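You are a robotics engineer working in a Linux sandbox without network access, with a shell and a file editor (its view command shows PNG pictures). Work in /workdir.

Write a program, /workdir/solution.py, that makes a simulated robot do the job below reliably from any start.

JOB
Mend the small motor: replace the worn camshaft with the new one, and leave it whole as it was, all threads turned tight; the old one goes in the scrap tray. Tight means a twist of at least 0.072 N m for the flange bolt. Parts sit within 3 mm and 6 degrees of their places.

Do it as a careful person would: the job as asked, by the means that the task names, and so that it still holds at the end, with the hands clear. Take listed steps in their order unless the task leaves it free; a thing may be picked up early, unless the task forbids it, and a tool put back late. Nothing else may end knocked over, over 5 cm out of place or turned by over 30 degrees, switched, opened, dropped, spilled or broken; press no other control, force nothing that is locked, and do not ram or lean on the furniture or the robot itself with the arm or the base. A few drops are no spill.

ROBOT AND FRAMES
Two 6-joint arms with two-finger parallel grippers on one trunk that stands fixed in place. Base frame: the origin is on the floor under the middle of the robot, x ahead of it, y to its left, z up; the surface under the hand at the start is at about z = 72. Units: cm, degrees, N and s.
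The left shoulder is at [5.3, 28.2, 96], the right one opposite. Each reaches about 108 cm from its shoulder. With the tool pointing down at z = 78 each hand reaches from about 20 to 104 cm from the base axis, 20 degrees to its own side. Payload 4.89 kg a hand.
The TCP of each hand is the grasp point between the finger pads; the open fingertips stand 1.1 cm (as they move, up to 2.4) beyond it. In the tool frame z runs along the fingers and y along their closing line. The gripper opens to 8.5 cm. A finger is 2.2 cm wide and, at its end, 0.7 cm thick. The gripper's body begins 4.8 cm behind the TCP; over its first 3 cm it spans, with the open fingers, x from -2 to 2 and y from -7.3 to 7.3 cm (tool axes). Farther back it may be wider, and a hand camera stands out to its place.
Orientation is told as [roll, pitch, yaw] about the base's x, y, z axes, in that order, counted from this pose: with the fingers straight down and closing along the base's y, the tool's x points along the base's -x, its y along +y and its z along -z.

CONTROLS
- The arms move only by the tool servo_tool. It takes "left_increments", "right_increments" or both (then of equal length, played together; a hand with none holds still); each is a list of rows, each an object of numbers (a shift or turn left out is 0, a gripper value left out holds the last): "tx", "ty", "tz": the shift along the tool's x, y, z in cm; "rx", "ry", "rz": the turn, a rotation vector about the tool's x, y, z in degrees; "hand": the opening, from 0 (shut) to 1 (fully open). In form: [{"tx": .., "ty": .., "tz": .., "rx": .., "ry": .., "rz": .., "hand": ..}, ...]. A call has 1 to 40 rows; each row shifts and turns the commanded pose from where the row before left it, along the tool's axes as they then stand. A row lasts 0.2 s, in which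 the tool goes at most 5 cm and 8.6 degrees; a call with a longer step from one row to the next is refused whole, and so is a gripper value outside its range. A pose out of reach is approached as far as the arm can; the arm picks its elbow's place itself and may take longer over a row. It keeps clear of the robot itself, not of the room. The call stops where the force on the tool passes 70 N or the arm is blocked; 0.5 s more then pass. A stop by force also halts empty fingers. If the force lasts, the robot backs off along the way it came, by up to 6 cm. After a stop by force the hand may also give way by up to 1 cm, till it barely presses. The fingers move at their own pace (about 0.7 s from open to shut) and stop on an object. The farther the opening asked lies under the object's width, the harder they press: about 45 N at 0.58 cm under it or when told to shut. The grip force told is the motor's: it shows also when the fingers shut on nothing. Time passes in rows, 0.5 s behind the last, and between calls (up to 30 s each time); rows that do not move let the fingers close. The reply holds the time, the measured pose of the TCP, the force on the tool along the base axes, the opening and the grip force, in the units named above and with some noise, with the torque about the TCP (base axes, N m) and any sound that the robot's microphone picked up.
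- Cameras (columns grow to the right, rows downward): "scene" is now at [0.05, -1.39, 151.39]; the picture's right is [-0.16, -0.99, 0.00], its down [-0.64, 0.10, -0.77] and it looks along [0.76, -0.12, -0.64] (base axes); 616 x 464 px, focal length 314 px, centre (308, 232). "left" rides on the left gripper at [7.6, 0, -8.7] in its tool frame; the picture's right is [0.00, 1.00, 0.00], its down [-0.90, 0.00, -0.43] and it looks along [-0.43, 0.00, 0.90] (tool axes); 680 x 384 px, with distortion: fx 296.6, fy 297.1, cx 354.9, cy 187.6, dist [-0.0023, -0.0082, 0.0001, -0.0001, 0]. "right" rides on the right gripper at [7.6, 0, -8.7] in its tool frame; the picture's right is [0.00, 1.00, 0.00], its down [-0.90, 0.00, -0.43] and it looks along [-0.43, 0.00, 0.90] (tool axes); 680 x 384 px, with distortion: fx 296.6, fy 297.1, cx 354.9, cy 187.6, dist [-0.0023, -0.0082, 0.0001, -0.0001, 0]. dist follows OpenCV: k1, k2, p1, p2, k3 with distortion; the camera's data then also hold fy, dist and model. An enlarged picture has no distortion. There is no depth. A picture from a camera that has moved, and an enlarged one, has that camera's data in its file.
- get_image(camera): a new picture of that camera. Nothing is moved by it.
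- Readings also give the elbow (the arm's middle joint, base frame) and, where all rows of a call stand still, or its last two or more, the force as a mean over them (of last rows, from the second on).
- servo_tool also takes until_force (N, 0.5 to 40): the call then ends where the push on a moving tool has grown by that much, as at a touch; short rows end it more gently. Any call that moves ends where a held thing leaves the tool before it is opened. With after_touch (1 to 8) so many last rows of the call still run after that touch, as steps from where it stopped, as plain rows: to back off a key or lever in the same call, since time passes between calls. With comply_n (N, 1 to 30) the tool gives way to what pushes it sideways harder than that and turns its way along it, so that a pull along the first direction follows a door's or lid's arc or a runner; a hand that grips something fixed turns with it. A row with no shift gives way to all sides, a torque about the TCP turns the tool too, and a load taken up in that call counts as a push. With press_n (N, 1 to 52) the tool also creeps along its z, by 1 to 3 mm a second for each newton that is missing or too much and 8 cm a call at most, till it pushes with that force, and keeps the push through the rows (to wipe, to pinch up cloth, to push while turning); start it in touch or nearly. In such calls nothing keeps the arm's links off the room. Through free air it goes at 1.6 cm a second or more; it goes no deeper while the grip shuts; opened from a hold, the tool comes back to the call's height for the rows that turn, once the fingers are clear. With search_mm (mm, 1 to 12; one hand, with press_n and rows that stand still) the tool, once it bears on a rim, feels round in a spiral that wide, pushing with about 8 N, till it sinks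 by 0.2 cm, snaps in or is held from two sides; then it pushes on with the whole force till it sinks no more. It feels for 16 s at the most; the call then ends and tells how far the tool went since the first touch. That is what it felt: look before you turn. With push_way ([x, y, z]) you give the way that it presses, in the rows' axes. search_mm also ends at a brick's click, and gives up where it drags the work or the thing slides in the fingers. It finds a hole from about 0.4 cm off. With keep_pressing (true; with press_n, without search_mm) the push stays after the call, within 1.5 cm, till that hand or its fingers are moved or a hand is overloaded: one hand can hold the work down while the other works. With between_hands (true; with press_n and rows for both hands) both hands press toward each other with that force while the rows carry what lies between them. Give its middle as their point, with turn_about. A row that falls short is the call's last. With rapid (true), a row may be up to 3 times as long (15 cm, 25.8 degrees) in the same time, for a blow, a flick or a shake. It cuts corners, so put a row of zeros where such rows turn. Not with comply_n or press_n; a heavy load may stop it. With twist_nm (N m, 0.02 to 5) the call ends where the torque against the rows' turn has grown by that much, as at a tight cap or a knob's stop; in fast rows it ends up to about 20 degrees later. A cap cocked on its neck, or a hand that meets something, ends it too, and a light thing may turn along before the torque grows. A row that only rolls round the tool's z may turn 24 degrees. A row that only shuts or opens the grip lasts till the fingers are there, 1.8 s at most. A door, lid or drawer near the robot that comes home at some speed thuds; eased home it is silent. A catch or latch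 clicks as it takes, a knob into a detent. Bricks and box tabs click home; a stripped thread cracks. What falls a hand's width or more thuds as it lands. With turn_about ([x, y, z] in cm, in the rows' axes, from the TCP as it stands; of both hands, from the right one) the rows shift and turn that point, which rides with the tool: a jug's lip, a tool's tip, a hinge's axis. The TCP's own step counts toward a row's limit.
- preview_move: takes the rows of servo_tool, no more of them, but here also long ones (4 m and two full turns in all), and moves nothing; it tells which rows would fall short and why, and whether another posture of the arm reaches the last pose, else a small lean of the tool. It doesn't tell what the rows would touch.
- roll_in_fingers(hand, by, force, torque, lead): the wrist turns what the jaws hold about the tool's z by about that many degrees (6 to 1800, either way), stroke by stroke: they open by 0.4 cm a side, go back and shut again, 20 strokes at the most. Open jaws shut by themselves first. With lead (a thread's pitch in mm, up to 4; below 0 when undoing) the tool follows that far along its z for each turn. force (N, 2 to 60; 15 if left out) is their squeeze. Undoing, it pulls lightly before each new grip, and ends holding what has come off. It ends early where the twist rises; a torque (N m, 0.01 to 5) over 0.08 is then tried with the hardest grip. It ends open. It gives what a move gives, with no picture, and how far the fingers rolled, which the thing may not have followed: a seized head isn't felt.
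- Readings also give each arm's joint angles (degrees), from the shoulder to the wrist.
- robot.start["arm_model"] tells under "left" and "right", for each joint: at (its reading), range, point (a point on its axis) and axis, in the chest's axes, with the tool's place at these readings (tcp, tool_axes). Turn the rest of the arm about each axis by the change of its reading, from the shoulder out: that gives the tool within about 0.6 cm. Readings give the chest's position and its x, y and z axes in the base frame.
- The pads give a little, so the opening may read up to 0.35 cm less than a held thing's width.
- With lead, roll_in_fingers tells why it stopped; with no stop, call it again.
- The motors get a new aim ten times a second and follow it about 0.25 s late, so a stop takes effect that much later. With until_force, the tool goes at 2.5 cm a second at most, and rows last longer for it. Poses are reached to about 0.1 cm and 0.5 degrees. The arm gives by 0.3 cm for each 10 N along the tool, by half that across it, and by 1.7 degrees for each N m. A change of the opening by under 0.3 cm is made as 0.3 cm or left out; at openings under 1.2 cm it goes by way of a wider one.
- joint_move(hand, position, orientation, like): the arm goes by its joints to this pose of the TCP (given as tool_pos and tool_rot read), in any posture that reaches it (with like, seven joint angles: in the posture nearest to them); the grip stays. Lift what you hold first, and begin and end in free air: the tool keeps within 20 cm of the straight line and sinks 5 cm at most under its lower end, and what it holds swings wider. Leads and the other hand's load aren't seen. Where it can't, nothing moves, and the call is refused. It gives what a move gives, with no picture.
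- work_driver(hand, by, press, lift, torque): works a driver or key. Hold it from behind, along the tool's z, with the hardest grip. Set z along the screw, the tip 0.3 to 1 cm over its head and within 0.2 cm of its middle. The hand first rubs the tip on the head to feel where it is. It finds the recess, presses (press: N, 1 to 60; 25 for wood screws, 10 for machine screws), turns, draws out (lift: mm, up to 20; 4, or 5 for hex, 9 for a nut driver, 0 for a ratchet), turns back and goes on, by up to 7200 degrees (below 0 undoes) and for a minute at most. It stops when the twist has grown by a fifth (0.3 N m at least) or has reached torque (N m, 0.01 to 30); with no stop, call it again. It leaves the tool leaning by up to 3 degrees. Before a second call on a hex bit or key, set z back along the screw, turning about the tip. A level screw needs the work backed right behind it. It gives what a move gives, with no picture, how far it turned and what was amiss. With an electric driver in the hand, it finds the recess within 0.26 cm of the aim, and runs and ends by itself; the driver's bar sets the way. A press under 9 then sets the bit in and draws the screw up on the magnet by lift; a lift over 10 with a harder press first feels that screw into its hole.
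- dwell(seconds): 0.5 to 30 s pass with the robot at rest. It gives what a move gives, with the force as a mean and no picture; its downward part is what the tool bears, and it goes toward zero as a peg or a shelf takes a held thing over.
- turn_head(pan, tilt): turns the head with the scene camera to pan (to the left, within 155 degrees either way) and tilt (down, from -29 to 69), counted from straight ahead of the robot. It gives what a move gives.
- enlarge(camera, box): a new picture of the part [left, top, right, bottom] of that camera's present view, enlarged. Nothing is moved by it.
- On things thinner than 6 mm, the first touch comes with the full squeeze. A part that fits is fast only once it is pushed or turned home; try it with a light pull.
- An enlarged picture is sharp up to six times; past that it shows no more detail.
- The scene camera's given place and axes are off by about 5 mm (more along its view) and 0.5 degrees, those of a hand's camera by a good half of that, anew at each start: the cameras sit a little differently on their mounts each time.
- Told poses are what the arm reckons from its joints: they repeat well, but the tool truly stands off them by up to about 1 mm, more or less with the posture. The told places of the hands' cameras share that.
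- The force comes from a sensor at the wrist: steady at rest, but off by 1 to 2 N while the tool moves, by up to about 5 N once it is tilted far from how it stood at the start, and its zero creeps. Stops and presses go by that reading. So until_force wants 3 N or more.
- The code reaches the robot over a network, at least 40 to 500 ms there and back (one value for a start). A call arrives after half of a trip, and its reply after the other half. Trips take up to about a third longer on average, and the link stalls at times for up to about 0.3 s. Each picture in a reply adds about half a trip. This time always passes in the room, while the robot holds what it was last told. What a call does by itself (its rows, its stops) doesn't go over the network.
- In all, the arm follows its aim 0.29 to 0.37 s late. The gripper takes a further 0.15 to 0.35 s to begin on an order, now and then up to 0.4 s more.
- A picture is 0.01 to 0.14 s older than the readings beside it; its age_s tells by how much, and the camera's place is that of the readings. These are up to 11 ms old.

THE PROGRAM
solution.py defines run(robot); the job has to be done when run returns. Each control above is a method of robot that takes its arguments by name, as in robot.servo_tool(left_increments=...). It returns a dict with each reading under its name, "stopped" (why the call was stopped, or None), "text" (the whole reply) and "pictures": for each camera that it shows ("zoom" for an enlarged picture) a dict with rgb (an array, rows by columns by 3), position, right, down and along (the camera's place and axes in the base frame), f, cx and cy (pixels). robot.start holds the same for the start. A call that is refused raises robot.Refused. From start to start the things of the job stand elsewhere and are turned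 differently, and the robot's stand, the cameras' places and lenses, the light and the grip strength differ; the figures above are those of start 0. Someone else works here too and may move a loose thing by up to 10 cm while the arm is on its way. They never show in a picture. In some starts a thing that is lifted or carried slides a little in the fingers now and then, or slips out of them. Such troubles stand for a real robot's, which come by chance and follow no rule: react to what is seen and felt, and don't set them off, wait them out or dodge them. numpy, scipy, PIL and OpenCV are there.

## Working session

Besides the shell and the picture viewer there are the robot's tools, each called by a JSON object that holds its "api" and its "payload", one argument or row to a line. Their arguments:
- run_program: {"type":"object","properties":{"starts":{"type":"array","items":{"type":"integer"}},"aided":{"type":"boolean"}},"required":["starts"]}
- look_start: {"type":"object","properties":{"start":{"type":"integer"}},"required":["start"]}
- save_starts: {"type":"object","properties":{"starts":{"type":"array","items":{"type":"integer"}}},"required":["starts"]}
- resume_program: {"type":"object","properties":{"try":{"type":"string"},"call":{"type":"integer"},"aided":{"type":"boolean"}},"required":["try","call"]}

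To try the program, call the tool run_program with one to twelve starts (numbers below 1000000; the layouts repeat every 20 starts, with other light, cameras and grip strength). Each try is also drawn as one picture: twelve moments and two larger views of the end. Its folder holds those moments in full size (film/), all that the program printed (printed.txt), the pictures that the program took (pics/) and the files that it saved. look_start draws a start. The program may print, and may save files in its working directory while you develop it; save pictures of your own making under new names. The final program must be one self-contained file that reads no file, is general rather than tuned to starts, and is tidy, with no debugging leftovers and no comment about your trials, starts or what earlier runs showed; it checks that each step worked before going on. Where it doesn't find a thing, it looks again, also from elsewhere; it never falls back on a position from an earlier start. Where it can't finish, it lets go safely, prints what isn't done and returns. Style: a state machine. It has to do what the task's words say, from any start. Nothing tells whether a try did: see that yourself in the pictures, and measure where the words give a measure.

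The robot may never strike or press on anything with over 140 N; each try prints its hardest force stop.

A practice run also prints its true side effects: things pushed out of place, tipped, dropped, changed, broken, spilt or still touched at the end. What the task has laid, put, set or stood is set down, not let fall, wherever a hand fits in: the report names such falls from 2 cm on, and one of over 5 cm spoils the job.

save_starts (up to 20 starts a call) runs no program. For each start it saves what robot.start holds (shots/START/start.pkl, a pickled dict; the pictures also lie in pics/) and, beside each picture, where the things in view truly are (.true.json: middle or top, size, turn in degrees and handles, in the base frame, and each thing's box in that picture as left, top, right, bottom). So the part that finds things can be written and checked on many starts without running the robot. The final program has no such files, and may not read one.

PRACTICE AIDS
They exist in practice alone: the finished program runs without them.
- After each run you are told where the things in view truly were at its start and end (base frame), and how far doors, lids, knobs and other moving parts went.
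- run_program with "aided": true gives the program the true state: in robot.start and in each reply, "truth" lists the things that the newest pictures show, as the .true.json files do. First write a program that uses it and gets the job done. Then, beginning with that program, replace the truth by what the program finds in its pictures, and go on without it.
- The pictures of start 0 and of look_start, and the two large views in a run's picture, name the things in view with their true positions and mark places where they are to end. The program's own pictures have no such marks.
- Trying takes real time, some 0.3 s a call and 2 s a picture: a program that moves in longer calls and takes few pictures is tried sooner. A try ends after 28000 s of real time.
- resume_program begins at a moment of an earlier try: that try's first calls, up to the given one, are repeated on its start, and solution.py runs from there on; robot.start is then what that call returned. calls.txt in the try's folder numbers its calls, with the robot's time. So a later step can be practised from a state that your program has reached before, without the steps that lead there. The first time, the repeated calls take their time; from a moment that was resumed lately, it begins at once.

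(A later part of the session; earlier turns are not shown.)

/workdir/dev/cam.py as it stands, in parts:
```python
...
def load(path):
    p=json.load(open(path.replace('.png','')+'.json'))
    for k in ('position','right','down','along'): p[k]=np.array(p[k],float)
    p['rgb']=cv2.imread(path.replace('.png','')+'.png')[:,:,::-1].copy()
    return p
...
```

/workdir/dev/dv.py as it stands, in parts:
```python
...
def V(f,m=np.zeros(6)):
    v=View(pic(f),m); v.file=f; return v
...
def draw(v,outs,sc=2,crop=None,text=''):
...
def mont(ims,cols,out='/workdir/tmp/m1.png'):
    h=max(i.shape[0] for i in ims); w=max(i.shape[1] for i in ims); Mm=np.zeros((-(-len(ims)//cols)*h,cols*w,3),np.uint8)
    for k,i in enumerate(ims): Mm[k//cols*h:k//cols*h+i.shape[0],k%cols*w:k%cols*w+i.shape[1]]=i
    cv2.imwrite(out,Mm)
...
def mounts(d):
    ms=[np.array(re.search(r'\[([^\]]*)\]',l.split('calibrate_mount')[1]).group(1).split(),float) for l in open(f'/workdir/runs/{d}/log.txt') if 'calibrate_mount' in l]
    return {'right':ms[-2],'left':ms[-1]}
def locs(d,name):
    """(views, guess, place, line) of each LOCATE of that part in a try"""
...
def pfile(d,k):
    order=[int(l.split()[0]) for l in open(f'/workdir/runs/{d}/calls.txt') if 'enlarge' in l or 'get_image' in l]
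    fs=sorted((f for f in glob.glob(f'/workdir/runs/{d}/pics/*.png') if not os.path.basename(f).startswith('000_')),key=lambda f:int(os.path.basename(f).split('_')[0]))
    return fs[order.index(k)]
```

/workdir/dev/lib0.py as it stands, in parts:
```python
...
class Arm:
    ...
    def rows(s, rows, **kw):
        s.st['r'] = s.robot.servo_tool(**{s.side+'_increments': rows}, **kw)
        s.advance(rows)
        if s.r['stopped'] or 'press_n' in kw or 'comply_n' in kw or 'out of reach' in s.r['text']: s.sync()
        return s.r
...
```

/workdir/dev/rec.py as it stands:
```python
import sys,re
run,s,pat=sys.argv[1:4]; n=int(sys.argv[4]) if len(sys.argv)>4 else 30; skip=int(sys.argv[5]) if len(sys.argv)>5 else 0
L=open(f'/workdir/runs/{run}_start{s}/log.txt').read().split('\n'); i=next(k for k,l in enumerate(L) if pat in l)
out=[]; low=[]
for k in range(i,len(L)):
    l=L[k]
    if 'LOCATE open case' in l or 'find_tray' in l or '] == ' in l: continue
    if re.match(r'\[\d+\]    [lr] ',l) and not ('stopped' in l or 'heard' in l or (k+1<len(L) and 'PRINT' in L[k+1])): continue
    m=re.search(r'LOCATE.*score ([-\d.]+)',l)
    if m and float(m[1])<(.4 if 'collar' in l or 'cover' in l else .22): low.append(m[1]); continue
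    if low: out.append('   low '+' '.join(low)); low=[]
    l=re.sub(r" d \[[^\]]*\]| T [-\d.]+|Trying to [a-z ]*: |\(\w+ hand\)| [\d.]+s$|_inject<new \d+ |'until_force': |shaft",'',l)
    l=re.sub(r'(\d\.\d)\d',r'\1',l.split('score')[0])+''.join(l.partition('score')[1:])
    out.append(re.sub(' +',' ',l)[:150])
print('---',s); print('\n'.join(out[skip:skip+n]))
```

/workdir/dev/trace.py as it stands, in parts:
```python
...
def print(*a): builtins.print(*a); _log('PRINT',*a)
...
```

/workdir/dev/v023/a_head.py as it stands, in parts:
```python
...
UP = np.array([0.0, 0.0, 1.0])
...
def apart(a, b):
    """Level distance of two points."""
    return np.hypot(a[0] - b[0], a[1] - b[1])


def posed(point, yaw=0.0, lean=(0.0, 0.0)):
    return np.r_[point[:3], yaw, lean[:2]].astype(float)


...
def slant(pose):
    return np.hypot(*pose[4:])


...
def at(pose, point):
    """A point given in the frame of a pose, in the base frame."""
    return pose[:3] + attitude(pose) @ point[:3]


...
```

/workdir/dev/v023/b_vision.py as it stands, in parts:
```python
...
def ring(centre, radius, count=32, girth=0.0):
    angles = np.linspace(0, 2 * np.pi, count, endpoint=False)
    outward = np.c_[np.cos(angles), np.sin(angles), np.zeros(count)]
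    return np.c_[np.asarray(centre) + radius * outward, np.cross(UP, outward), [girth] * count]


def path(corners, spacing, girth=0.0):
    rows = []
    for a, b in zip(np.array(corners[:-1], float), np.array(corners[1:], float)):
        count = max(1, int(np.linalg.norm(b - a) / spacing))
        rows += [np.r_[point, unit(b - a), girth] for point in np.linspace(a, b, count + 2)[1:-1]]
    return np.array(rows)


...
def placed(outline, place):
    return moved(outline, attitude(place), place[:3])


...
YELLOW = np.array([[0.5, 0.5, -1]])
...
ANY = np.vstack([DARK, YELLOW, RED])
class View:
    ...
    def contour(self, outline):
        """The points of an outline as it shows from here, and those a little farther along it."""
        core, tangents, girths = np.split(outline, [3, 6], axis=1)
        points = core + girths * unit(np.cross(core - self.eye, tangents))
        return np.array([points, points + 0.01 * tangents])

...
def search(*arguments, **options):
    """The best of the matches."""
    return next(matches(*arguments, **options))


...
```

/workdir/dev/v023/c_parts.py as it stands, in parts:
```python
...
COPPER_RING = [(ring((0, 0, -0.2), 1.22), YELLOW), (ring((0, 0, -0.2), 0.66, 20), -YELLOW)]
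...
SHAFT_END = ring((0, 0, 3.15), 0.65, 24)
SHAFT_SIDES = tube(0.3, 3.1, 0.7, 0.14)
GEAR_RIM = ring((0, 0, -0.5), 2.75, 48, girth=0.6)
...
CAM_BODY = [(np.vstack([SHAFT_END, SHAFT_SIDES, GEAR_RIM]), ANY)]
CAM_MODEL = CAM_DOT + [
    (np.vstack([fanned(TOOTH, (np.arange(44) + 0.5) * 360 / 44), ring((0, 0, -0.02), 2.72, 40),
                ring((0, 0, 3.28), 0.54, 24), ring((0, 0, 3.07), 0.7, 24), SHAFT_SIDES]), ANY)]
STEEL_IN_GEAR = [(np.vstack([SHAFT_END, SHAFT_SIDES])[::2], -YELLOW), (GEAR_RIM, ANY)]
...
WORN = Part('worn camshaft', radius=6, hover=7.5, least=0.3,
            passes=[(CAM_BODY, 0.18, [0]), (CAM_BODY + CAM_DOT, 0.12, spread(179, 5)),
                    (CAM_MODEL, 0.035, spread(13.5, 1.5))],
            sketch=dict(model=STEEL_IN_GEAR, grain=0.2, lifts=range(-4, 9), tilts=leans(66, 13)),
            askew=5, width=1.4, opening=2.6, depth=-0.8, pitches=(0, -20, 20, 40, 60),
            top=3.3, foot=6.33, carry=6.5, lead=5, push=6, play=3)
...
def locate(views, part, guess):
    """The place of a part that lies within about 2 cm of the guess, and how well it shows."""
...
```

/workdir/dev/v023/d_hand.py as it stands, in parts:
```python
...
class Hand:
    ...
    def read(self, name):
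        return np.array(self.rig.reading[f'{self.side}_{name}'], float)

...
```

View /workdir/runs/023_start59/film.png

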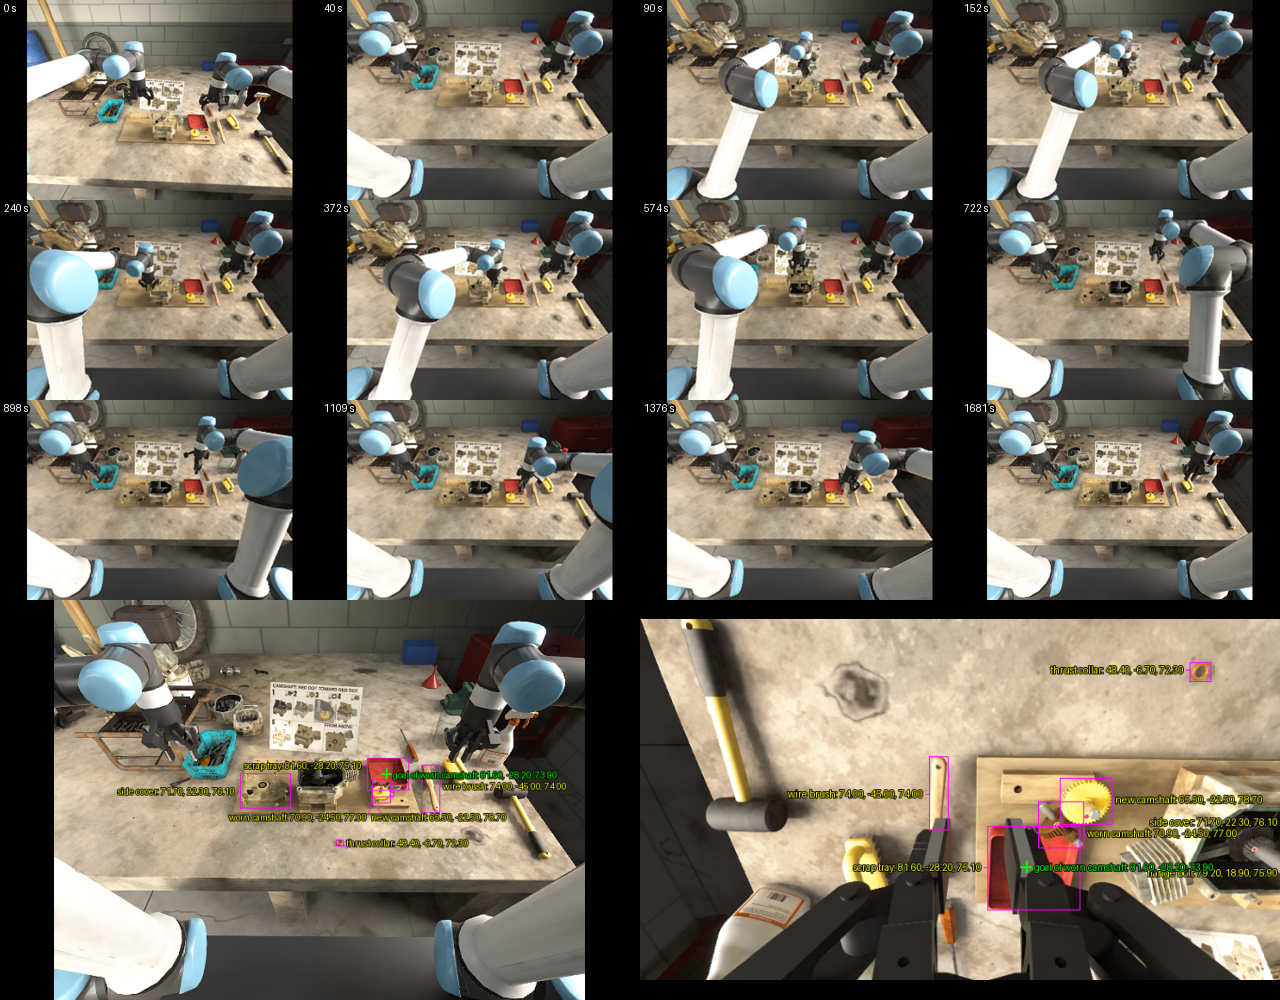

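```bash
cd /workdir && python3 - <<'E'
import glob,re,os
n=0
for d in sorted(glob.glob('runs/0*_start*')):
    r=int(d[5:8])
    if r<8: continue
    n+=1
    p=open(d+'/printed.txt').read() if os.path.exists(d+'/printed.txt') else ''
    end='OK' if 'mended' in p else 'FAIL'
    if os.path.exists(d+'/log.txt'):
        L=open(d+'/log.txt').read().split('\n')
        for k,l in enumerate(L):
            if 'PRINT' in l and 'slipped' in l and not any('INJECT' in x for x in L[max(0,k-3):k]):
                print(d[5:],end,l.split('Trying to ')[-1][:34],'|',re.sub(' +',' ',L[k-1])[:62])
    elif 'slipped' in p: print(d[5:],end,[x[:80] for x in p.split('\n') if 'slipped' in x])
print(n)
E
python3 dev/rec.py 023 44 "ARM fit_cover" 12; python3 dev/rec.py 023 52 "INJECT" 4;  python3 dev/rec.py 023 43 "INJECT" 6; grep -h "LOCATE collar" runs/023_start52/log.txt | tail -n +2 | grep err | head -3 | cut -c1-170
```

```text
012_start14 OK take off the thrust collar: the co | [649] r move<carry 15 [57.11 -1.71 93.11] [-0.8 -0.2 -0.3] F [
012_start3 OK put the cover back: the cover slip | [996] l move<take 16 [75.41 28.58 83.33] [12.1 -0.1 0.1] F [-0
012_start4 OK put the thrust collar back: the co | [779] r move<take 16 [54.91 -2.88 83.86] [23.8 0.3 -0.1] F [-0
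012_start4 OK put the cover back: the cover slip | [912] l move<take 16 [76.83 27.9 93.23] [13 -0.1 -0.3] F [0.2 
015_start44 FAIL fit the new camshaft: the new cams | [1391] r _inject<new 20 [58.56 -13.61 94.92] [-3.7 0.9 58.8] F
021_start64 FAIL take off the cover: the stray bolt | [300] l move<lift 18 [86.27 25.39 81.98] [53.2 -31.3 21.1] F [
021_start75 FAIL take off the cover: the stray bolt | [529] l move<carry 14 [76.66 20.24 86.45] [-176.7 0 -0.1] F [-
023_start44 FAIL put the thrust collar back: the co | [917] r move<carry 13 [61.87 -0.69 93.1] [46.1 0.1 0.2] F [0.7
023_start55 FAIL take off the cover: the cover slip | [597] l move<take 13 [75.37 0.98 89.74] [11.7 0.1 0] F [-0.4 -
023_start55 FAIL take off the cover: the cover slip | [642] l move<carry 15 [76.19 11.24 97.61] [12 -0.5 -0.1] F [0.
109
--- 44
[1040] ARM fit_cover 33.5
[1071] LOCATE cover [78.0 28.7 76.2 0.1 0 0] score 0.74 err[0.07 0.05 -0.02 0.15] tilt 0
[1071] GRIP [78.1 28.7 76.4 12.2 0 0] pitch -0 room 6.5 stretch 62.5
[1083] SEARCH take [78.0 28.7 76.2 0.1 0 0] score 0.65 
[1097] INJECT
[1100] l move<carry 11 [76.2 14.5 97.5] [12.1 -0.2 0.1] F [-0.1 -0.4 -0.7] gap 6.8 heard: thud, thud, thud
[1100] PRINT the cover slipped out of the fingers.
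   low 0.38
[1161] LOCATE cover [74.9 6.4 83.6 -1.2 -5.5 -3.8] score 0.42 err[-0.81 -29.76 8.09 177.75] tilt 172
   low 0.38 0.26 0.34 0.20
[1325] LOCATE cover [75.9 6.0 84.1 -0.7 2.1 6.6] score 0.41 err[0.1 -30.18 8.67 178.29] tilt 172
   low 0.38 0.20 0.31 0.27 0.25 0.23 0.36 0.19 0.22
--- 52
[560] INJECT
[562] r move<carry 7 [67.0 0.2 93.1] [59.8 -0 0.1] F [0 -0.4 -1] gap 4.4 
[562] PRINT the collar slipped out of the fingers.
   low 0.39 0.26 0.37 0.12 0.12 0.21 0.17 0.24 0.26 0.10 0.09 0.08 0.03 0.07 0.03 0.05 0.05 0.10 0.22 0.10 0.14 0.13 0.16 0.10 0.14 0.09 0.26 0.25 0.21 0.27 0.12 0.25 0.22 0.34 0.26 0.16 0.11 0.15 0.02 0.12 0.12 0.14 0.10 0.04 0.14 0.11 0.14 0.13 0.10 0.15 0.10 0.04 0.10 0.18 0.18 0.24 0.15 0.15 0.22 0.11 0.17
--- 43
[559] INJECT
[561] r move<carry 7 [66.6 0.3 93.1] [58.9 -0.2 0.2] F [0.4 0.4 0.9] gap 4.4 heard: thud
[561] PRINT the collar slipped out of the fingers.
   low 0.25 0.27 0.29 0.12 0.29 0.08 0.13 0.30 0.10 0.12 0.13 0.08 0.06 0.02 0.06 0.06 0.06 0.23 0.12 0.16 0.18 0.24 0.24 0.09 0.20 0.20 0.26 0.27 0.11 0.20 0.28 0.22 0.16 0.08 0.13 0.06 0.05 0.05 0.17 0.12 0.10 0.18 0.11 0.08 0.05 0.09 0.05 0.16 0.10 0.14 0.21 0.10 0.21 0.09 0.10 0.20
[1285] PRINT the collar is not to be found.
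[1291] r move<send_home 16 [55.0 -38.0 103.9] [0.2 0.3 -0.3] F [0.1 0.7 0.1] gap 3.6 
[588] LOCATE collar [74.25 1.47 84.26 75.89 0 0] d [0.14 0.24 -1.03 0 0 0] score 0.39 err[4.05 -2.33 5.76 0] tilt 180 0.2s
[601] LOCATE collar [71.09 3.5 73.41 -0.01 0 0] d [0.05 -0.07 -0.62 0 0 0] score 0.26 err[0.89 -0.3 -5.09 0] tilt 180 0.2s
[612] LOCATE collar [74.31 1.5 83.96 -0.01 0 0] d [-0.21 -1.83 -1.07 0 0 0] score 0.37 err[4.11 -2.3 5.46 0] tilt 180 0.2s
```

```bash
cd /workdir && cat dev/dv.py; ls runs/023_start52/pics | grep -c png; grep -n -E "get_image|enlarge" runs/023_start52/calls.txt | awk '$2>560 && $2<680' | tr '\n' ';' | cut -c1-900; ls runs/023_start52/pics | sed -n 60,75p
```

```text
import sys,glob,pickle,json,re,os,time
for f in sorted(glob.glob('/workdir/src/[a-c]_*.py')): exec(open(f).read())
def pic(f):
    p=json.load(open(f[:-4]+'.json')); p['rgb']=cv2.imread(f)[:,:,::-1].copy(); return p
def V(f,m=np.zeros(6)):
    v=View(pic(f),m); v.file=f; return v
SH={0:(0,0),14:(0,0),15:(-5,-5),19:(-10,-5),**{k:(-10,5) for k in (1,10,11,13,18)}}
def O(s): return np.r_[SH.get(s%20,(-5,0)),0,0.,0,0]
def M(s): return O(s)+[80.3,6,87.6,0,0,0]
S8=(0,1,4,5,6,7,8,9,10,14,15,19)
def files(s,kind,run='008'): return sorted(glob.glob(f'/workdir/runs/{run}_start{s}/pics/*_{kind}.png'),key=lambda f:int(os.path.basename(f).split('_')[0]))
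def draw(v,outs,sc=2,crop=None,text=''):
    im=np.clip(np.exp(v.log)-25,0,255).astype(np.uint8)[:,:,::-1]
    if crop:
        px=v.project(outs[0][:,:3]); c=(px.min(0)+px.max(0))/2; sc=crop/((px.max(0)-px.min(0)).max()*1.3+10); W=H=crop; off=np.array([crop/2,crop/2])-c*sc
    else: W,H=(v.size*sc).astype(int); off=np.ones(2)*(sc-1)/2
    im=cv2.warpAffine(im,np.array([[sc,0,off[0]],[0,sc,off[1]]],float),(int(W),int(H)),flags=cv2.INTER_CUBIC)
    for o,c in zip(outs,[(0,0,255),(255,0,0),(0,255,0),(255,0,255)]*9):
        for p in v.project(o[:,:3])*sc+off:
            if abs(p).max()<5000: cv2.circle(im,(int(p[0]*16),int(p[1]*16)),14,c,-1,cv2.LINE_AA,4)
    if text: cv2.putText(im,text,(2,12),0,0.42,(255,255,255),3); cv2.putText(im,text,(2,12),0,0.42,(160,0,0),1)
    return im
def mont(ims,cols,out='/workdir/tmp/m1.png'):
    h=max(i.shape[0] for i in ims); w=max(i.shape[1] for i in ims); Mm=np.zeros((-(-len(ims)//cols)*h,cols*w,3),np.uint8)
    for k,i in enumerate(ims): Mm[k//cols*h:k//cols*h+i.shape[0],k%cols*w:k%cols*w+i.shape[1]]=i
    cv2.imwrite(out,Mm)
CAMT={'left':np.array([7.59,-0.015,-8.58]),'right':np.array([7.515,0.068,-8.755])}
CAMA=np.array([[0,1,0],[-0.9028,0,-0.4301],[-0.4301,0,0.9028]])
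def tool(v,h):
    R=v.told_axes.T@CAMA; return R,v.told_eye-R@CAMT[h]
np.set_printoptions(precision=3,suppress=True,linewidth=200)
def top(v,c,half,n=480,grid=1,rel=None):
    res=2*half/n; t=(np.arange(n)-(n-1)/2)*res; X,Y=np.meshgrid(c[0]-t,c[1]-t,indexing='ij')
    uv=v.project(np.stack([X,Y,np.full_like(X,c[2])],-1)).astype(np.float32)
    im=cv2.remap(np.clip(np.exp(v.log)-25,0,255).astype(np.uint8),uv,None,cv2.INTER_CUBIC)[:,:,::-1].copy()
    for x in np.arange(-int(half/grid),int(half/grid)+1)*grid:
        i=int(round(-x/res+(n-1)/2)); cv2.putText(im,'%g'%x,(0,i+4),0,0.35,(0,255,0),1); cv2.putText(im,'%g'%x,(i-5,10),0,0.35,(0,255,0),1)
        for y in np.arange(-int(half/grid),int(half/grid)+1)*grid: cv2.circle(im,(int(round(-y/res+(n-1)/2)),i),1,(255,0,0),-1)
    return im
X8=pickle.load(open('/workdir/tmp/cal.pkl','rb'))
def nth(k,h):
    for s in S8:
        fs=sorted(glob.glob(f'/workdir/runs/008_start{s}/pics/*.png'))
        n=len(fs)-(2 if s in (5,6,8,10,15,19) else 0)
        if k+33<n: yield s,V(fs[k+33],X8[s,h][4:] if h else np.zeros(6))
def ln(a,b,n): return path([a,b],np.linalg.norm(np.subtract(a,b))/(n+.5))
rnd=np.random.default_rng(0)
def rep(n,res):
    e=np.array([r[0] for r in res]); s=np.array([r[1] for r in res])
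    print(f'{n:14s} n={len(s)} score {s.min():.2f}..{np.median(s):.2f}..{s.max():.2f} mean',e.mean(0).round(2),'max',abs(e).max(0).round(2),flush=True)
def J(p,a): return p+np.r_[rnd.uniform(-a,a,2),0,0]
def dims(name,items,f,d0,reaches=(.2,.1,.06),fr=.5):
    vs=[(v,np.array(p,float)+O(s)+np.r_[(X8[s,h][:4]-M(s))[:3],0]) for k,h,p in items for s,v in nth(k,h)]
    def lay(d):
        m=f(d); return [(v,placed(o,p),c) for v,p in vs for o,c in m]
    d=fit(lay,d0,np.ones(len(d0))*fr,reaches); print(name,d); return d
R='right';L='left'
def mounts(d):
    ms=[np.array(re.search(r'\[([^\]]*)\]',l.split('calibrate_mount')[1]).group(1).split(),float) for l in open(f'/workdir/runs/{d}/log.txt') if 'calibrate_mount' in l]
    return {'right':ms[-2],'left':ms[-1]}
def locs(d,name):
    """(views, guess, place, line) of each LOCATE of that part in a try"""
    calls=[(float(l.split()[1]),int(l.split()[0])) for l in open(f'/workdir/runs/{d}/calls.txt') if 'enlarge' in l or 'get_image' in l]
    m=mounts(d)
    h='right'
    for l in open(f'/workdir/runs/{d}/log.txt'):
        if ' look<' in l: h='left' if ' l look' in l else 'right'
        if 'LOCATE '+name in l:
            t=float(l[1:l.index(']')]); b=[np.array(x.split(),float) for x in re.findall(r'\[([^\]]*)\]',l)[1:3]]
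            ks=[k for tt,k in calls if tt<t+2.5][-2:]
            yield [V(pfile(d,k),m[h]) for k in ks],b[0]-b[1],b[0],l.strip()
def pfile(d,k):
    order=[int(l.split()[0]) for l in open(f'/workdir/runs/{d}/calls.txt') if 'enlarge' in l or 'get_image' in l]
    fs=sorted((f for f in glob.glob(f'/workdir/runs/{d}/pics/*.png') if not os.path.basename(f).startswith('000_')),key=lambda f:int(os.path.basename(f).split('_')[0]))
    return fs[order.index(k)]
179
280:280 570.8 s get_image;283:283 576.1 s get_image;286:286 582.2 s enlarge;289:289 587.5 s enlarge;292:292 591.9 s get_image;295:295 596.1 s enlarge;298:298 601.5 s enlarge;301:301 607.0 s enlarge;304:304 612.4 s enlarge;307:307 618.1 s enlarge;310:310 623.5 s enlarge;313:313 628.4 s get_image;316:316 635.4 s enlarge;319:319 640.8 s enlarge;322:322 646.3 s enlarge;325:325 651.6 s enlarge;328:328 657.2 s enlarge;331:331 662.6 s enlarge;334:334 670.0 s get_image;337:337 674.6 s enlarge;340:340 679.9 s enlarge;
309_zoom.png
313_zoom.json
313_zoom.png
324_right.json
324_right.png
328_right.json
328_right.png
331_zoom.json
331_zoom.png
334_zoom.json
334_zoom.png
337_right.json
337_right.png
340_zoom.json
340_zoom.png
343_zoom.json
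```

```bash
cd /workdir && cat > tmp/t1.py <<'E'
exec(open('dev/dv.py').read())
ims=[]
for d,t0,p in (('023_start52',562,(70.2,3.8,78.5)),('023_start53',640,(74.0,14.7,78.5))):
    m=mounts(d)['right']
    calls=[(float(l.split()[1]),int(l.split()[0])) for l in open(f'/workdir/runs/{d}/calls.txt') if 'get_image' in l]
    c=[]
    for t,k in calls:
        if t<t0: continue
        f=pfile(d,k); j=json.load(open(f[:-4]+'.json'))
        c.append((apart(j['position'],p),k,f))
    for a,k,f in sorted(c)[:5]:
        v=V(f,m); s=search([v],COPPER_RING,posed(np.array(p)),0.6,0.12)[1]
        ims.append(draw(v,[ring(p,7,4),ring(p,1.6,8)],crop=240,text='%d off %.0f s %.2f'%(k,a,s)))
mont(ims,5)
E
python3 tmp/t1.py
```

```text
(no output)
```

View /workdir/tmp/m1.png

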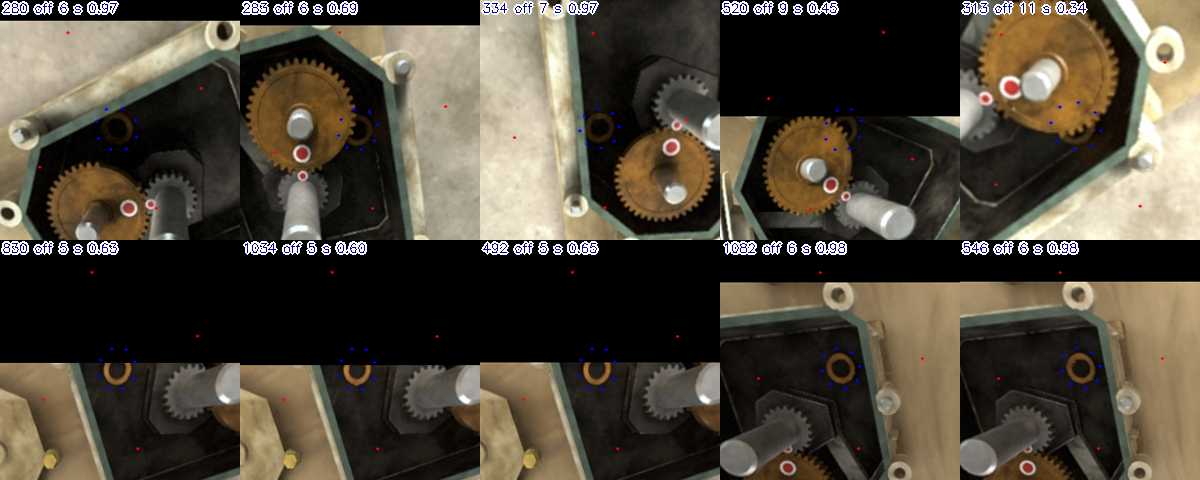

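```bash
cd /workdir && python3 - <<'E'
import glob,re,numpy as np,collections
R=collections.defaultdict(list)
for f in sorted(glob.glob('runs/0*_start*/log.txt')):
    if int(f[5:8])<12: continue
    for l in open(f):
        m=re.search(r'LOCATE ([a-z ]+) \[([^\]]*)\] d \[[^\]]*\] score ([-\d.]+) (?:err\[([^\]]*)\])?',l)
        if not m or not m[4]: continue
        p=np.array(m[2].split(),float); e=np.array(m[4].split(),float); n=m[1].replace('worn ','').replace('new ','')
        if len(p)<6 or n in('bolt',): continue
        sl=np.hypot(*p[4:]); b=int(np.digitize(sl,[1,15,35,55,72]))
        R[n,b,np.linalg.norm(e[:3])<1.0].append(float(m[3]))
for k in sorted(R):
    v=np.sort(R[k]); print(k[0],['0','<15','<35','<55','<72','>72'][k[1]],'TRUE ' if k[2] else 'false',len(v),v[:8] if k[2] else v[::-1][:12],'med',np.median(v))
E
```

```text
camshaft 0 false 14 [0.62 0.61 0.26 0.25 0.25 0.23 0.23 0.23 0.22 0.22 0.22 0.12] med 0.23
camshaft 0 TRUE  63 [0.5  0.5  0.5  0.51 0.51 0.51 0.52 0.52] med 0.56
camshaft <15 false 43 [0.29 0.28 0.27 0.26 0.26 0.26 0.26 0.25 0.24 0.24 0.23 0.23] med 0.16
camshaft <15 TRUE  1 [0.13] med 0.13
camshaft <35 false 60 [0.28 0.28 0.28 0.27 0.26 0.26 0.26 0.25 0.24 0.24 0.24 0.24] med 0.165
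camshaft <35 TRUE  15 [0.32 0.34 0.39 0.39 0.4  0.41 0.42 0.42] med 0.42
camshaft <55 false 64 [0.23 0.2  0.2  0.19 0.15 0.15 0.15 0.15 0.14 0.14 0.14 0.13] med 0.11499999999999999
camshaft <55 TRUE  8 [0.26 0.26 0.33 0.39 0.39 0.41 0.48 0.49] med 0.39
camshaft <72 false 69 [0.27 0.25 0.25 0.24 0.24 0.24 0.24 0.24 0.24 0.24 0.24 0.23] med 0.12
camshaft <72 TRUE  74 [0.14 0.17 0.18 0.18 0.19 0.22 0.22 0.22] med 0.3
camshaft >72 false 101 [0.51 0.49 0.47 0.47 0.45 0.45 0.39 0.38 0.38 0.37 0.37 0.36] med 0.23
camshaft >72 TRUE  17 [0.17 0.17 0.2  0.23 0.26 0.28 0.28 0.28] med 0.28
collar 0 false 151 [0.39 0.39 0.38 0.37 0.36 0.36 0.35 0.34 0.34 0.34 0.34 0.34] med 0.22
collar 0 TRUE  64 [0.48 0.49 0.53 0.53 0.54 0.54 0.54 0.55] med 0.86
cover 0 false 2 [0.29 0.11] med 0.19999999999999998
cover 0 TRUE  51 [0.6  0.63 0.63 0.63 0.64 0.64 0.64 0.64] med 0.67
cover <15 false 13 [0.42 0.41 0.38 0.38 0.38 0.36 0.35 0.34 0.29 0.24 0.2  0.13] med 0.35
cover <35 false 46 [0.41 0.4  0.39 0.36 0.36 0.35 0.34 0.33 0.32 0.32 0.31 0.31] med 0.25
cover <35 TRUE  3 [0.22 0.22 0.25] med 0.22
cover <55 false 51 [0.38 0.33 0.32 0.32 0.32 0.32 0.32 0.32 0.31 0.3  0.3  0.3 ] med 0.24
cover <55 TRUE  5 [0.27 0.64 0.67 0.69 0.72] med 0.67
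cover <72 false 28 [0.33 0.33 0.31 0.29 0.27 0.27 0.26 0.26 0.26 0.25 0.25 0.25] med 0.225
stray bolt 0 false 172 [0.54 0.54 0.52 0.52 0.52 0.51 0.5  0.49 0.47 0.46 0.45 0.45] med 0.19
stray bolt 0 TRUE  42 [0.3  0.32 0.33 0.33 0.33 0.33 0.33 0.33] med 0.365
stray bolt <15 false 154 [0.54 0.53 0.52 0.51 0.5  0.49 0.49 0.49 0.49 0.49 0.48 0.48] med 0.25
stray bolt <15 TRUE  58 [0.24 0.25 0.27 0.27 0.28 0.29 0.29 0.3 ] med 0.35
stray bolt <35 false 32 [0.36 0.36 0.33 0.33 0.31 0.3  0.3  0.29 0.28 0.28 0.27 0.27] med 0.24
stray bolt <72 false 27 [0.34 0.27 0.27 0.27 0.26 0.25 0.24 0.24 0.23 0.23 0.23 0.22] med 0.21
stray bolt <72 TRUE  2 [0.65 0.67] med 0.66
stray bolt >72 false 462 [0.56 0.56 0.55 0.55 0.55 0.43 0.37 0.37 0.34 0.34 0.33 0.33] med 0.18
stray bolt >72 TRUE  78 [0.43 0.44 0.45 0.45 0.48 0.49 0.5  0.5 ] med 0.685
```

```bash
cd /workdir && ls tmp/keep | head -20; for d in runs/01[5-9]_* runs/02[03]_*; do n=$(ls $d/pics 2>/dev/null | wc -l); [ $n -gt 0 ] && echo -n "$d:$n "; done; echo; nproc; free -g | head -2
cat > tmp/t2.py <<'E'
exec(open('dev/dv.py').read())
out=[]
for d in sorted(glob.glob('runs/0*_start*')):
    d=d[5:]
    if int(d[:3])<15 or not os.path.exists(f'runs/{d}/log.txt') or not glob.glob(f'runs/{d}/pics/*png'): continue
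    if 'camshaft slipped' not in open(f'runs/{d}/log.txt').read(): continue
    for name in ('worn','new'):
        for vs,g,p,l in locs(d,name):
            m=re.search(r'score ([-\d.]+) (?:err\[([^\]]*)\] tilt (\d+))?',l); s=float(m[1])
            e=np.linalg.norm(np.array(m[2].split(),float)[:3]) if m[2] else 99
            if s>0.17 or e<3: out.append(dict(d=d,name=name,files=[v.file for v in vs],m=mounts(d)['right'],g=g,p=p,s=s,e=e,tilt=m[3]))
pickle.dump(out,open('tmp/cams.pkl','wb'))
print(len(out))
for o in out:
    if o['e']<3 and slant(o['p'])>3: print(o['d'],o['name'],o['p'].round(0),o['s'],round(o['e'],1),o['tilt'])
E
python3 tmp/t2.py
```

```text
017pics
018pics
021_60
021_61
021_62
021_63
021_64
021_74
021_75
021_79
runs/017_start104:6 runs/018_start104:14 runs/019_start104:4 runs/020_start104:26 runs/023_start40:664 runs/023_start41:370 runs/023_start42:224 runs/023_start43:338 runs/023_start44:494 runs/023_start45:120 runs/023_start46:216 runs/023_start47:194 runs/023_start52:358 runs/023_start53:628 runs/023_start55:374 runs/023_start59:240 
2
               total        used        free      shared  buff/cache   available
Mem:               3           0           3           0           0           3
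158
023_start40 new [ 77. -11.  77.  55.  54. -33.] 0.42 0.1 63
023_start40 new [ 77. -11.  77.  53.  54. -33.] 0.41 0.1 63
023_start40 new [ 63. -14.  75.   3.  -3. -63.] 0.35 0.1 63
023_start40 new [ 63. -14.  75.   4.  -3. -63.] 0.37 0.1 63
023_start40 new [ 68. -17.  75. -83.  57.  21.] 0.25 0.1 63
023_start40 new [  68.  -17.   75. -109.   56.   20.] 0.24 0.2 63
023_start40 new [ 68. -17.  76. -65.  61.  15.] 0.08 1.0 63
023_start40 new [ 68. -17.  75. 146.  56.  21.] 0.26 0.2 63
023_start40 new [ 68. -17.  75. 146.  57.  22.] 0.28 0.1 63
023_start40 new [ 68. -17.  75. 290.  59.  22.] 0.34 0.1 63
023_start40 new [ 63. -15.  75. 138.  -0. -60.] 0.3 0.4 63
023_start40 new [ 62. -15.  75. 176.  -0. -63.] 0.3 0.1 63
023_start40 new [ 63. -15.  75. 176.  -1. -63.] 0.31 0.1 63
023_start40 new [ 63. -15.  75. 176.  -0. -63.] 0.3 0.1 63
023_start40 new [ 63. -15.  75. 137.  -0. -61.] 0.26 0.3 63
023_start40 new [ 63. -15.  75. 138.  -0. -62.] 0.28 0.3 63
023_start40 new [ 63. -15.  75. 176.  -0. -63.] 0.3 0.1 63
023_start40 new [ 63. -15.  76. 120.  -1. -63.] 0.24 1.1 63
023_start40 new [ 63. -15.  75.  18.   0. -59.] 0.25 0.2 63
023_start40 new [ 63. -15.  75. 172.  -1. -63.] 0.24 0.4 63
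023_start40 new [ 63. -15.  75. 142.   2. -56.] 0.29 0.3 63
023_start40 new [ 62. -15.  75. 176.  -0. -63.] 0.29 0.1 63
023_start40 new [  62.  -14.   77. -151.   -6.  -32.] 0.17 1.6 63
023_start40 new [ 63. -15.  75. 164.  -1. -61.] 0.29 0.2 63
023_start40 new [ 63. -15.  75. 176.  -1. -63.] 0.29 0.1 63
023_start40 new [ 63. -15.  75. 174.  -1. -64.] 0.23 0.1 63
023_start40 new [ 63. -15.  75. 179.  -1. -61.] 0.3 0.2 63
023_start40 new [ 63. -15.  75. 176.  -1. -63.] 0.3 0.1 63
023_start40 new [ 63. -15.  75.  -4.  -1. -61.] 0.25 0.3 63
023_start40 new [ 63. -15.  75.   5.   2. -60.] 0.22 0.2 63
023_start40 new [ 63. -15.  76. 177.   0. -63.] 0.14 0.7 63
023_start40 new [ 63. -15.  75. 189.  -0. -61.] 0.27 0.4 63
023_start40 new [ 63. -15.  75. 176.  -0. -63.] 0.29 0.1 63
023_start40 new [ 63. -15.  75.   8.  -0. -60.] 0.23 0.3 63
023_start40 new [  62.  -15.   77. -157.    2.  -56.] 0.12 1.6 63
023_start40 new [ 63. -15.  75. 175.  -1. -63.] 0.18 0.1 63
023_start40 new [ 63. -15.  75. 177.  -0. -63.] 0.33 0.2 63
023_start40 new [ 63. -15.  75. 176.  -0. -63.] 0.3 0.1 63
023_start41 worn [  62.   -1.   77. -134.    8.  -61.] 0.3 0.1 63
023_start41 worn [ 63.  -1.  77.  10.   9. -61.] 0.29 0.2 63
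023_start41 worn [  62.   -1.   77. -136.    8.  -61.] 0.26 0.1 63
023_start41 worn [ 62.  -1.  77.   9.   9. -64.] 0.26 0.2 63
023_start41 worn [  62.   -1.   77. -130.    8.  -53.] 0.33 0.4 63
023_start41 worn [  62.   -1.   77. -127.    8.  -60.] 0.29 0.1 63
023_start41 worn [ 62.  -1.  77.  13.   6. -75.] 0.23 0.8 63
023_start41 worn [  62.   -1.   77. -157.    9.  -62.] 0.27 0.2 63
023_start42 new [ 74.   0.  85.  69. -13.  -6.] 0.13 1.6 38
023_start42 new [74.  0. 83. 42. -1. 38.] 0.39 0.2 38
023_start42 new [74.  0. 83. 43. -1. 38.] 0.49 0.2 38
023_start42 new [73.  0. 83. 39. -1. 37.] 0.48 0.3 37
023_start44 worn [ 73. -10.  77.  84.  -9. -63.] 0.39 0.1 63
023_start44 worn [ 73. -10.  77.  82.  -9. -62.] 0.39 0.1 63
023_start45 worn [ 75. -10.  77.  36. -65.  10.] 0.38 0.4 63
023_start45 worn [ 75. -10.  77.  38. -63.   9.] 0.37 0.2 63
023_start45 worn [ 75. -10.  77.  37. -63.   9.] 0.36 0.2 63
023_start45 worn [ 75. -10.  77.  35. -62.   9.] 0.4 0.1 63
023_start45 worn [ 75. -10.  77.  38. -63.   9.] 0.37 0.2 63
023_start46 worn [ 72.  -8.  77. 137.  19. -60.] 0.44 0.1 63
023_start46 worn [ 72.  -8.  77. 139.  20. -61.] 0.41 0.1 63
023_start47 worn [ 72.  -9.  77.  76.  44. -42.] 0.38 0.1 63
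023_start47 worn [ 72.  -9.  77.  76.  46. -43.] 0.41 0.1 63
023_start59 worn [ 70. -26.  76. -38.  53. -51.] 0.17 1.6 101
023_start59 worn [ 71. -23.  77. -93. -42.  66.] 0.15 1.2 101
023_start59 worn [ 72. -23.  76. -38. -36.  43.] 0.19 1.6 101
023_start59 worn [ 72. -23.  78.  28. -47.  65.] 0.2 0.9 101
023_start59 worn [ 70. -26.  75. -28.  41. -42.] 0.16 2.4 101
023_start59 worn [ 70. -23.  77. -70.  -7.  74.] 0.03 2.8 101
023_start59 worn [ 72. -23.  77.  20. -50.  68.] 0.17 0.8 101
```

```bash
cd /workdir && mkdir -p tmp/keep/cams && cat > tmp/t3.py <<'E'
exec(open('dev/dv.py').read())
import shutil
C=pickle.load(open('tmp/cams.pkl','rb'))
for o in C:
    fs=[]
    for f in o['files']:
        if 'keep' in f: fs.append(f); continue
        g='/workdir/tmp/keep/cams/'+o['d'][-2:]+'_'+os.path.basename(f); shutil.copy(f,g); shutil.copy(f[:-3]+'json',g[:-3]+'json'); fs.append(g)
    o['files']=fs
pickle.dump(C,open('tmp/cams.pkl','wb'))
T=[o for o in C if o['e']<3 and slant(o['p'])>3]
ims=[]
for k in (0,4,12,38,39,55):
    o=T[k]
    for f in o['files']:
        v=V(f,o['m']); ims.append(draw(v,[ring(o['p'][:3],5.3,4)]+[v.contour(placed(ol,o['p']))[0][::2] for ol,_ in CAM_MODEL],crop=290,text='%d %.2f'%(k,o['s'])))
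mont(ims,4)
E
python3 tmp/t3.py
```

```text
(no output)
```

View /workdir/tmp/m1.png

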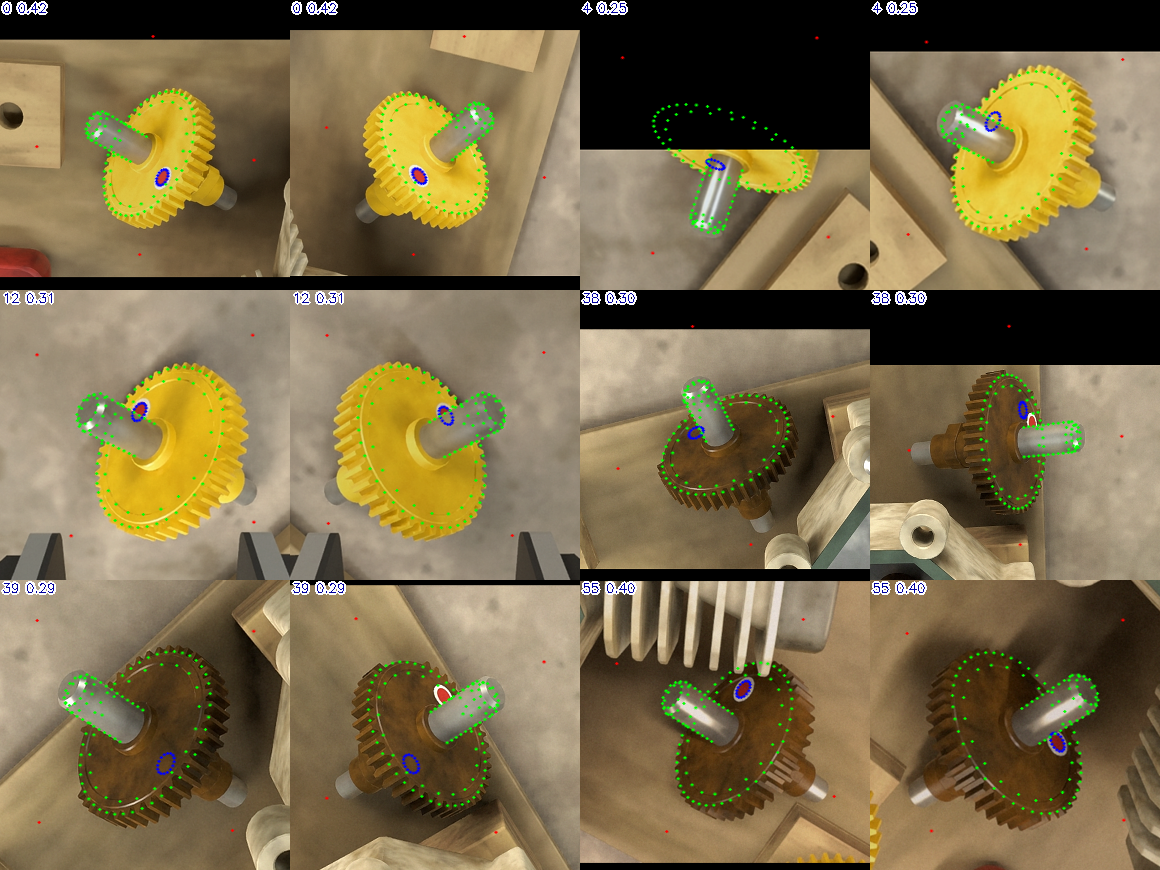

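```bash
cd /workdir && cat > tmp/t4.py <<'E'
exec(open('dev/dv.py').read())
C=pickle.load(open('tmp/cams.pkl','rb'))
sh=np.vstack([SHAFT_END,SHAFT_SIDES])
Ms={'model':(CAM_MODEL,.035),'model07':(CAM_MODEL,.07),'body':(CAM_BODY,.12),'steel':(STEEL_IN_GEAR,.12),'shaft-Y':([(sh,-YELLOW)],.08),'rimY':([(GEAR_RIM,YELLOW)],.15),
 'both':([(sh,-YELLOW),(GEAR_RIM,YELLOW)],.12),'m+s':(CAM_MODEL+[(SHAFT_SIDES,-YELLOW)],.035),'m+s+r':(CAM_MODEL+[(SHAFT_SIDES,-YELLOW),(GEAR_RIM,YELLOW)],.07)}
res=[]
for o in C:
    vs=[V(f,o['m']) for f in o['files']]
    cls='up' if o['s']>=.48 and slant(o['p'])<3 else 'lie' if o['e']<.45 else 'near' if o['e']<3 else 'false' if slant(o['p'])<72 else 'edge'
    res.append((cls,[search(vs,m,o['p'],0,g)[1] for m,g in Ms.values()]))
for i,n in enumerate(Ms):
    g=lambda c:np.sort([r[1][i] for r in res if r[0]==c]).round(2)
    print(f'{n:8s} up',g('up')[:3],'lie',g('lie')[:5],np.median(g('lie')),'false',g('false')[::-1][:4],'edge',g('edge')[::-1][:3],'near',g('near')[::-1][:3])
print(Counter(r[0] for r in res))
E
time python3 tmp/t4.py
```

```text
model    up [0.5  0.51 0.51] lie [0.19 0.22 0.23 0.23 0.24] 0.3 false [0.28 0.27 0.26 0.26] edge [0.51 0.49 0.47] near [0.23 0.23 0.2 ]
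model07  up [0.42 0.44 0.45] lie [0.15 0.16 0.16 0.16 0.17] 0.24 false [0.32 0.31 0.3  0.29] edge [0.53 0.51 0.51] near [0.29 0.24 0.23]
body     up [0.52 0.56 0.58] lie [0.3  0.34 0.35 0.36 0.37] 0.515 false [0.53 0.51 0.49 0.49] edge [0.37 0.37 0.36] near [0.51 0.45 0.44]
steel    up [0.36 0.41 0.52] lie [0.32 0.34 0.36 0.4  0.41] 0.57 false [0.44 0.4  0.39 0.39] edge [0.52 0.51 0.5 ] near [0.56 0.41 0.39]
shaft-Y  up [0.29 0.53 0.59] lie [0.3  0.38 0.39 0.41 0.49] 0.655 false [0.88 0.86 0.67 0.66] edge [0.07 0.06 0.06] near [0.62 0.51 0.46]
rimY     up [0.3  0.35 0.37] lie [0.51 0.55 0.57 0.58 0.58] 0.75 false [0.48 0.15 0.14 0.13] edge [0.53 0.33 0.3 ] near [0.8  0.6  0.55]
both     up [0.44 0.53 0.62] lie [0.4  0.48 0.52 0.53 0.59] 0.74 false [0.59 0.52 0.47 0.47] edge [0.22 0.16 0.14] near [0.55 0.49 0.42]
m+s      up [0.45 0.48 0.49] lie [0.2  0.25 0.26 0.27 0.28] 0.355 false [0.31 0.31 0.3  0.28] edge [0.43 0.43 0.4 ] near [0.25 0.22 0.21]
m+s+r    up [0.4  0.44 0.44] lie [0.21 0.24 0.26 0.26 0.27] 0.35 false [0.31 0.31 0.27 0.26] edge [0.42 0.38 0.36] near [0.33 0.28 0.24]
Counter({'lie': 54, 'up': 39, 'edge': 30, 'false': 20, 'near': 15})
real	0m29.875s
user	0m28.921s
sys	0m0.476s
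```

```bash
cd /workdir && cat > tmp/t5.py <<'E'
exec(open('dev/dv.py').read())
C=pickle.load(open('tmp/cams.pkl','rb'))
sh=np.vstack([SHAFT_END,SHAFT_SIDES])
A_=STEEL_IN_GEAR+[(GEAR_RIM,YELLOW)]
B_=[(SHAFT_SIDES,-YELLOW),(GEAR_RIM,YELLOW)]+CAM_BODY
C_=[(SHAFT_SIDES[::2],-YELLOW),(GEAR_RIM,YELLOW),(sh[::2],ANY)]
good={}
for o in C:
    if o['e']<.15 and slant(o['p'])>20: good.setdefault((o['d'],o['name'],round(o['p'][0]/3),round(o['p'][1]/3)),o['p'])
for n,m in (('A',A_),('B',B_),('C',C_)):
    P=replace(WORN,passes=[(m,.18,[0]),(m,.09,[0])]); rows=[]; t=time.time()
    for o in C:
        if slant(o['g'])<20: continue
        vs=[V(f,o['m']) for f in o['files']]
        p,s=locate(vs,P,o['g'])
        ref=[q['p'] for q in C if q['d']==o['d'] and q['name']==o['name'] and q['e']<.22 and slant(q['p'])>20]
        ref=min(ref,key=lambda r:np.linalg.norm((r-p)[:3])) if ref else p+99
        rows.append((s,np.linalg.norm(at(ref,2*UP)-at(p,2*UP)),slant(ref-p),slant(p),o['d'][-2:],o['e']))
    tr=[r for r in rows if r[1]<.6 and r[2]<8]; fa=sorted([r for r in rows if r not in tr],reverse=True)
    print(n,len(tr),'true',np.sort([r[0] for r in tr]).round(2)[:6],'med %.2f'%np.median([r[0] for r in tr]),'err',np.percentile([r[1] for r in tr],[50,90]).round(2),np.percentile([r[2] for r in tr],[50,90]).round(1),'%.0fs'%(time.time()-t))
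    print('   false',' '.join('(%.2f e%.1f/%.0f sl%.0f %s)'%r[:5] for r in fa[:9]))
E
time python3 tmp/t5.py
```

```text
A 53 true [0.39 0.45 0.45 0.45 0.48 0.49] med 0.61 err [0.22 0.39] [3.2 4.7] 40s
   false (0.66 e29.7/139 sl109 41) (0.66 e29.7/138 sl109 41) (0.66 e168.8/140 sl39 42) (0.66 e168.8/140 sl38 42) (0.65 e29.9/138 sl109 41) (0.64 e30.1/138 sl109 41) (0.63 e29.8/137 sl108 41) (0.61 e0.7/5 sl58 40) (0.61 e168.8/140 sl34 42)
B 53 true [0.36 0.37 0.41 0.46 0.47 0.51] med 0.60 err [0.07 0.27] [1.8 4.7] 41s
   false (0.73 e168.8/140 sl39 42) (0.72 e168.8/140 sl37 42) (0.58 e168.8/140 sl37 42) (0.53 e0.7/4 sl59 40) (0.44 e171.3/140 sl71 59) (0.41 e29.6/139 sl109 41) (0.41 e0.6/6 sl58 40) (0.40 e29.8/138 sl109 41) (0.40 e29.6/141 sl110 41)
C 54 true [0.34 0.4  0.43 0.44 0.46 0.52] med 0.67 err [0.08 0.26] [1.7 4.9] 39s
   false (0.81 e168.8/140 sl39 42) (0.80 e168.8/140 sl37 42) (0.65 e0.4/8 sl56 40) (0.63 e168.8/140 sl37 42) (0.49 e171.3/140 sl71 59) (0.44 e29.6/139 sl109 41) (0.44 e1.0/2 sl62 40) (0.43 e29.3/141 sl111 41) (0.43 e29.7/138 sl109 41)
real	2m0.926s
user	1m58.118s
sys	0m0.780s
```

```bash
cd /workdir && grep -h "REFINE" runs/0{15,23}_*/log.txt | sed 's/.*score \([0-9.]*\).*/\1/' | sort -n | tr '\n' ' '; echo; grep -h -B8 "SEARCH take" runs/0{12,15,23}_*/log.txt | awk '/LOCATE/{n=$3} /GRIP/{p=$(NF-4)} /SEARCH take/{for(i=1;i<=NF;i++) if($i=="score") print n,(p+0==0?"sq":"pitched"),$(i+1)}' | sort -k1,2 -k3n | awk '{k=$1" "$2; if(c[k]++<6) s[k]=s[k]" "$3} END{for(k in s) print k,c[k],s[k]}' | sort
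sed -i "s/for n,m in (('A',A_),('B',B_),('C',C_))/for n,m in (('B',B_),)/; s/if r not in tr\]/if r not in tr and r[3]<75 and r[4]!='42' and r[1]>3]/; s/<20: continue/<10: continue/" tmp/t5.py; python3 tmp/t5.py
```

```text
0.25 0.27 0.29 0.30 0.34 0.34 0.38 0.38 0.41 0.41 0.43 0.46 0.50 
collar pitched 2  0.71 0.92
collar sq 74  0.57 0.58 0.59 0.59 0.59 0.59
cover sq 72  0.55 0.57 0.57 0.57 0.57 0.58
new pitched 6  0.48 0.58 0.59 0.62 0.64 0.65
new sq 40  0.03 0.05 0.07 0.08 0.15 0.32
stray pitched 2  0.60 0.70
worn pitched 9  0.01 0.01 0.04 0.06 0.06 0.25
worn sq 47  0.05 0.07 0.23 0.25 0.29 0.34
B 53 true [0.36 0.37 0.41 0.46 0.47 0.51] med 0.60 err [0.07 0.27] [1.8 4.7] 48s
   false (0.66 e12.8/62 sl9 41) (0.53 e12.4/61 sl0 41) (0.44 e171.3/140 sl71 59) (0.43 e169.7/140 sl13 59) (0.42 e169.6/140 sl14 59) (0.40 e11.4/62 sl0 41) (0.38 e11.4/46 sl20 41) (0.37 e169.6/140 sl13 59) (0.37 e169.7/140 sl25 59)
```

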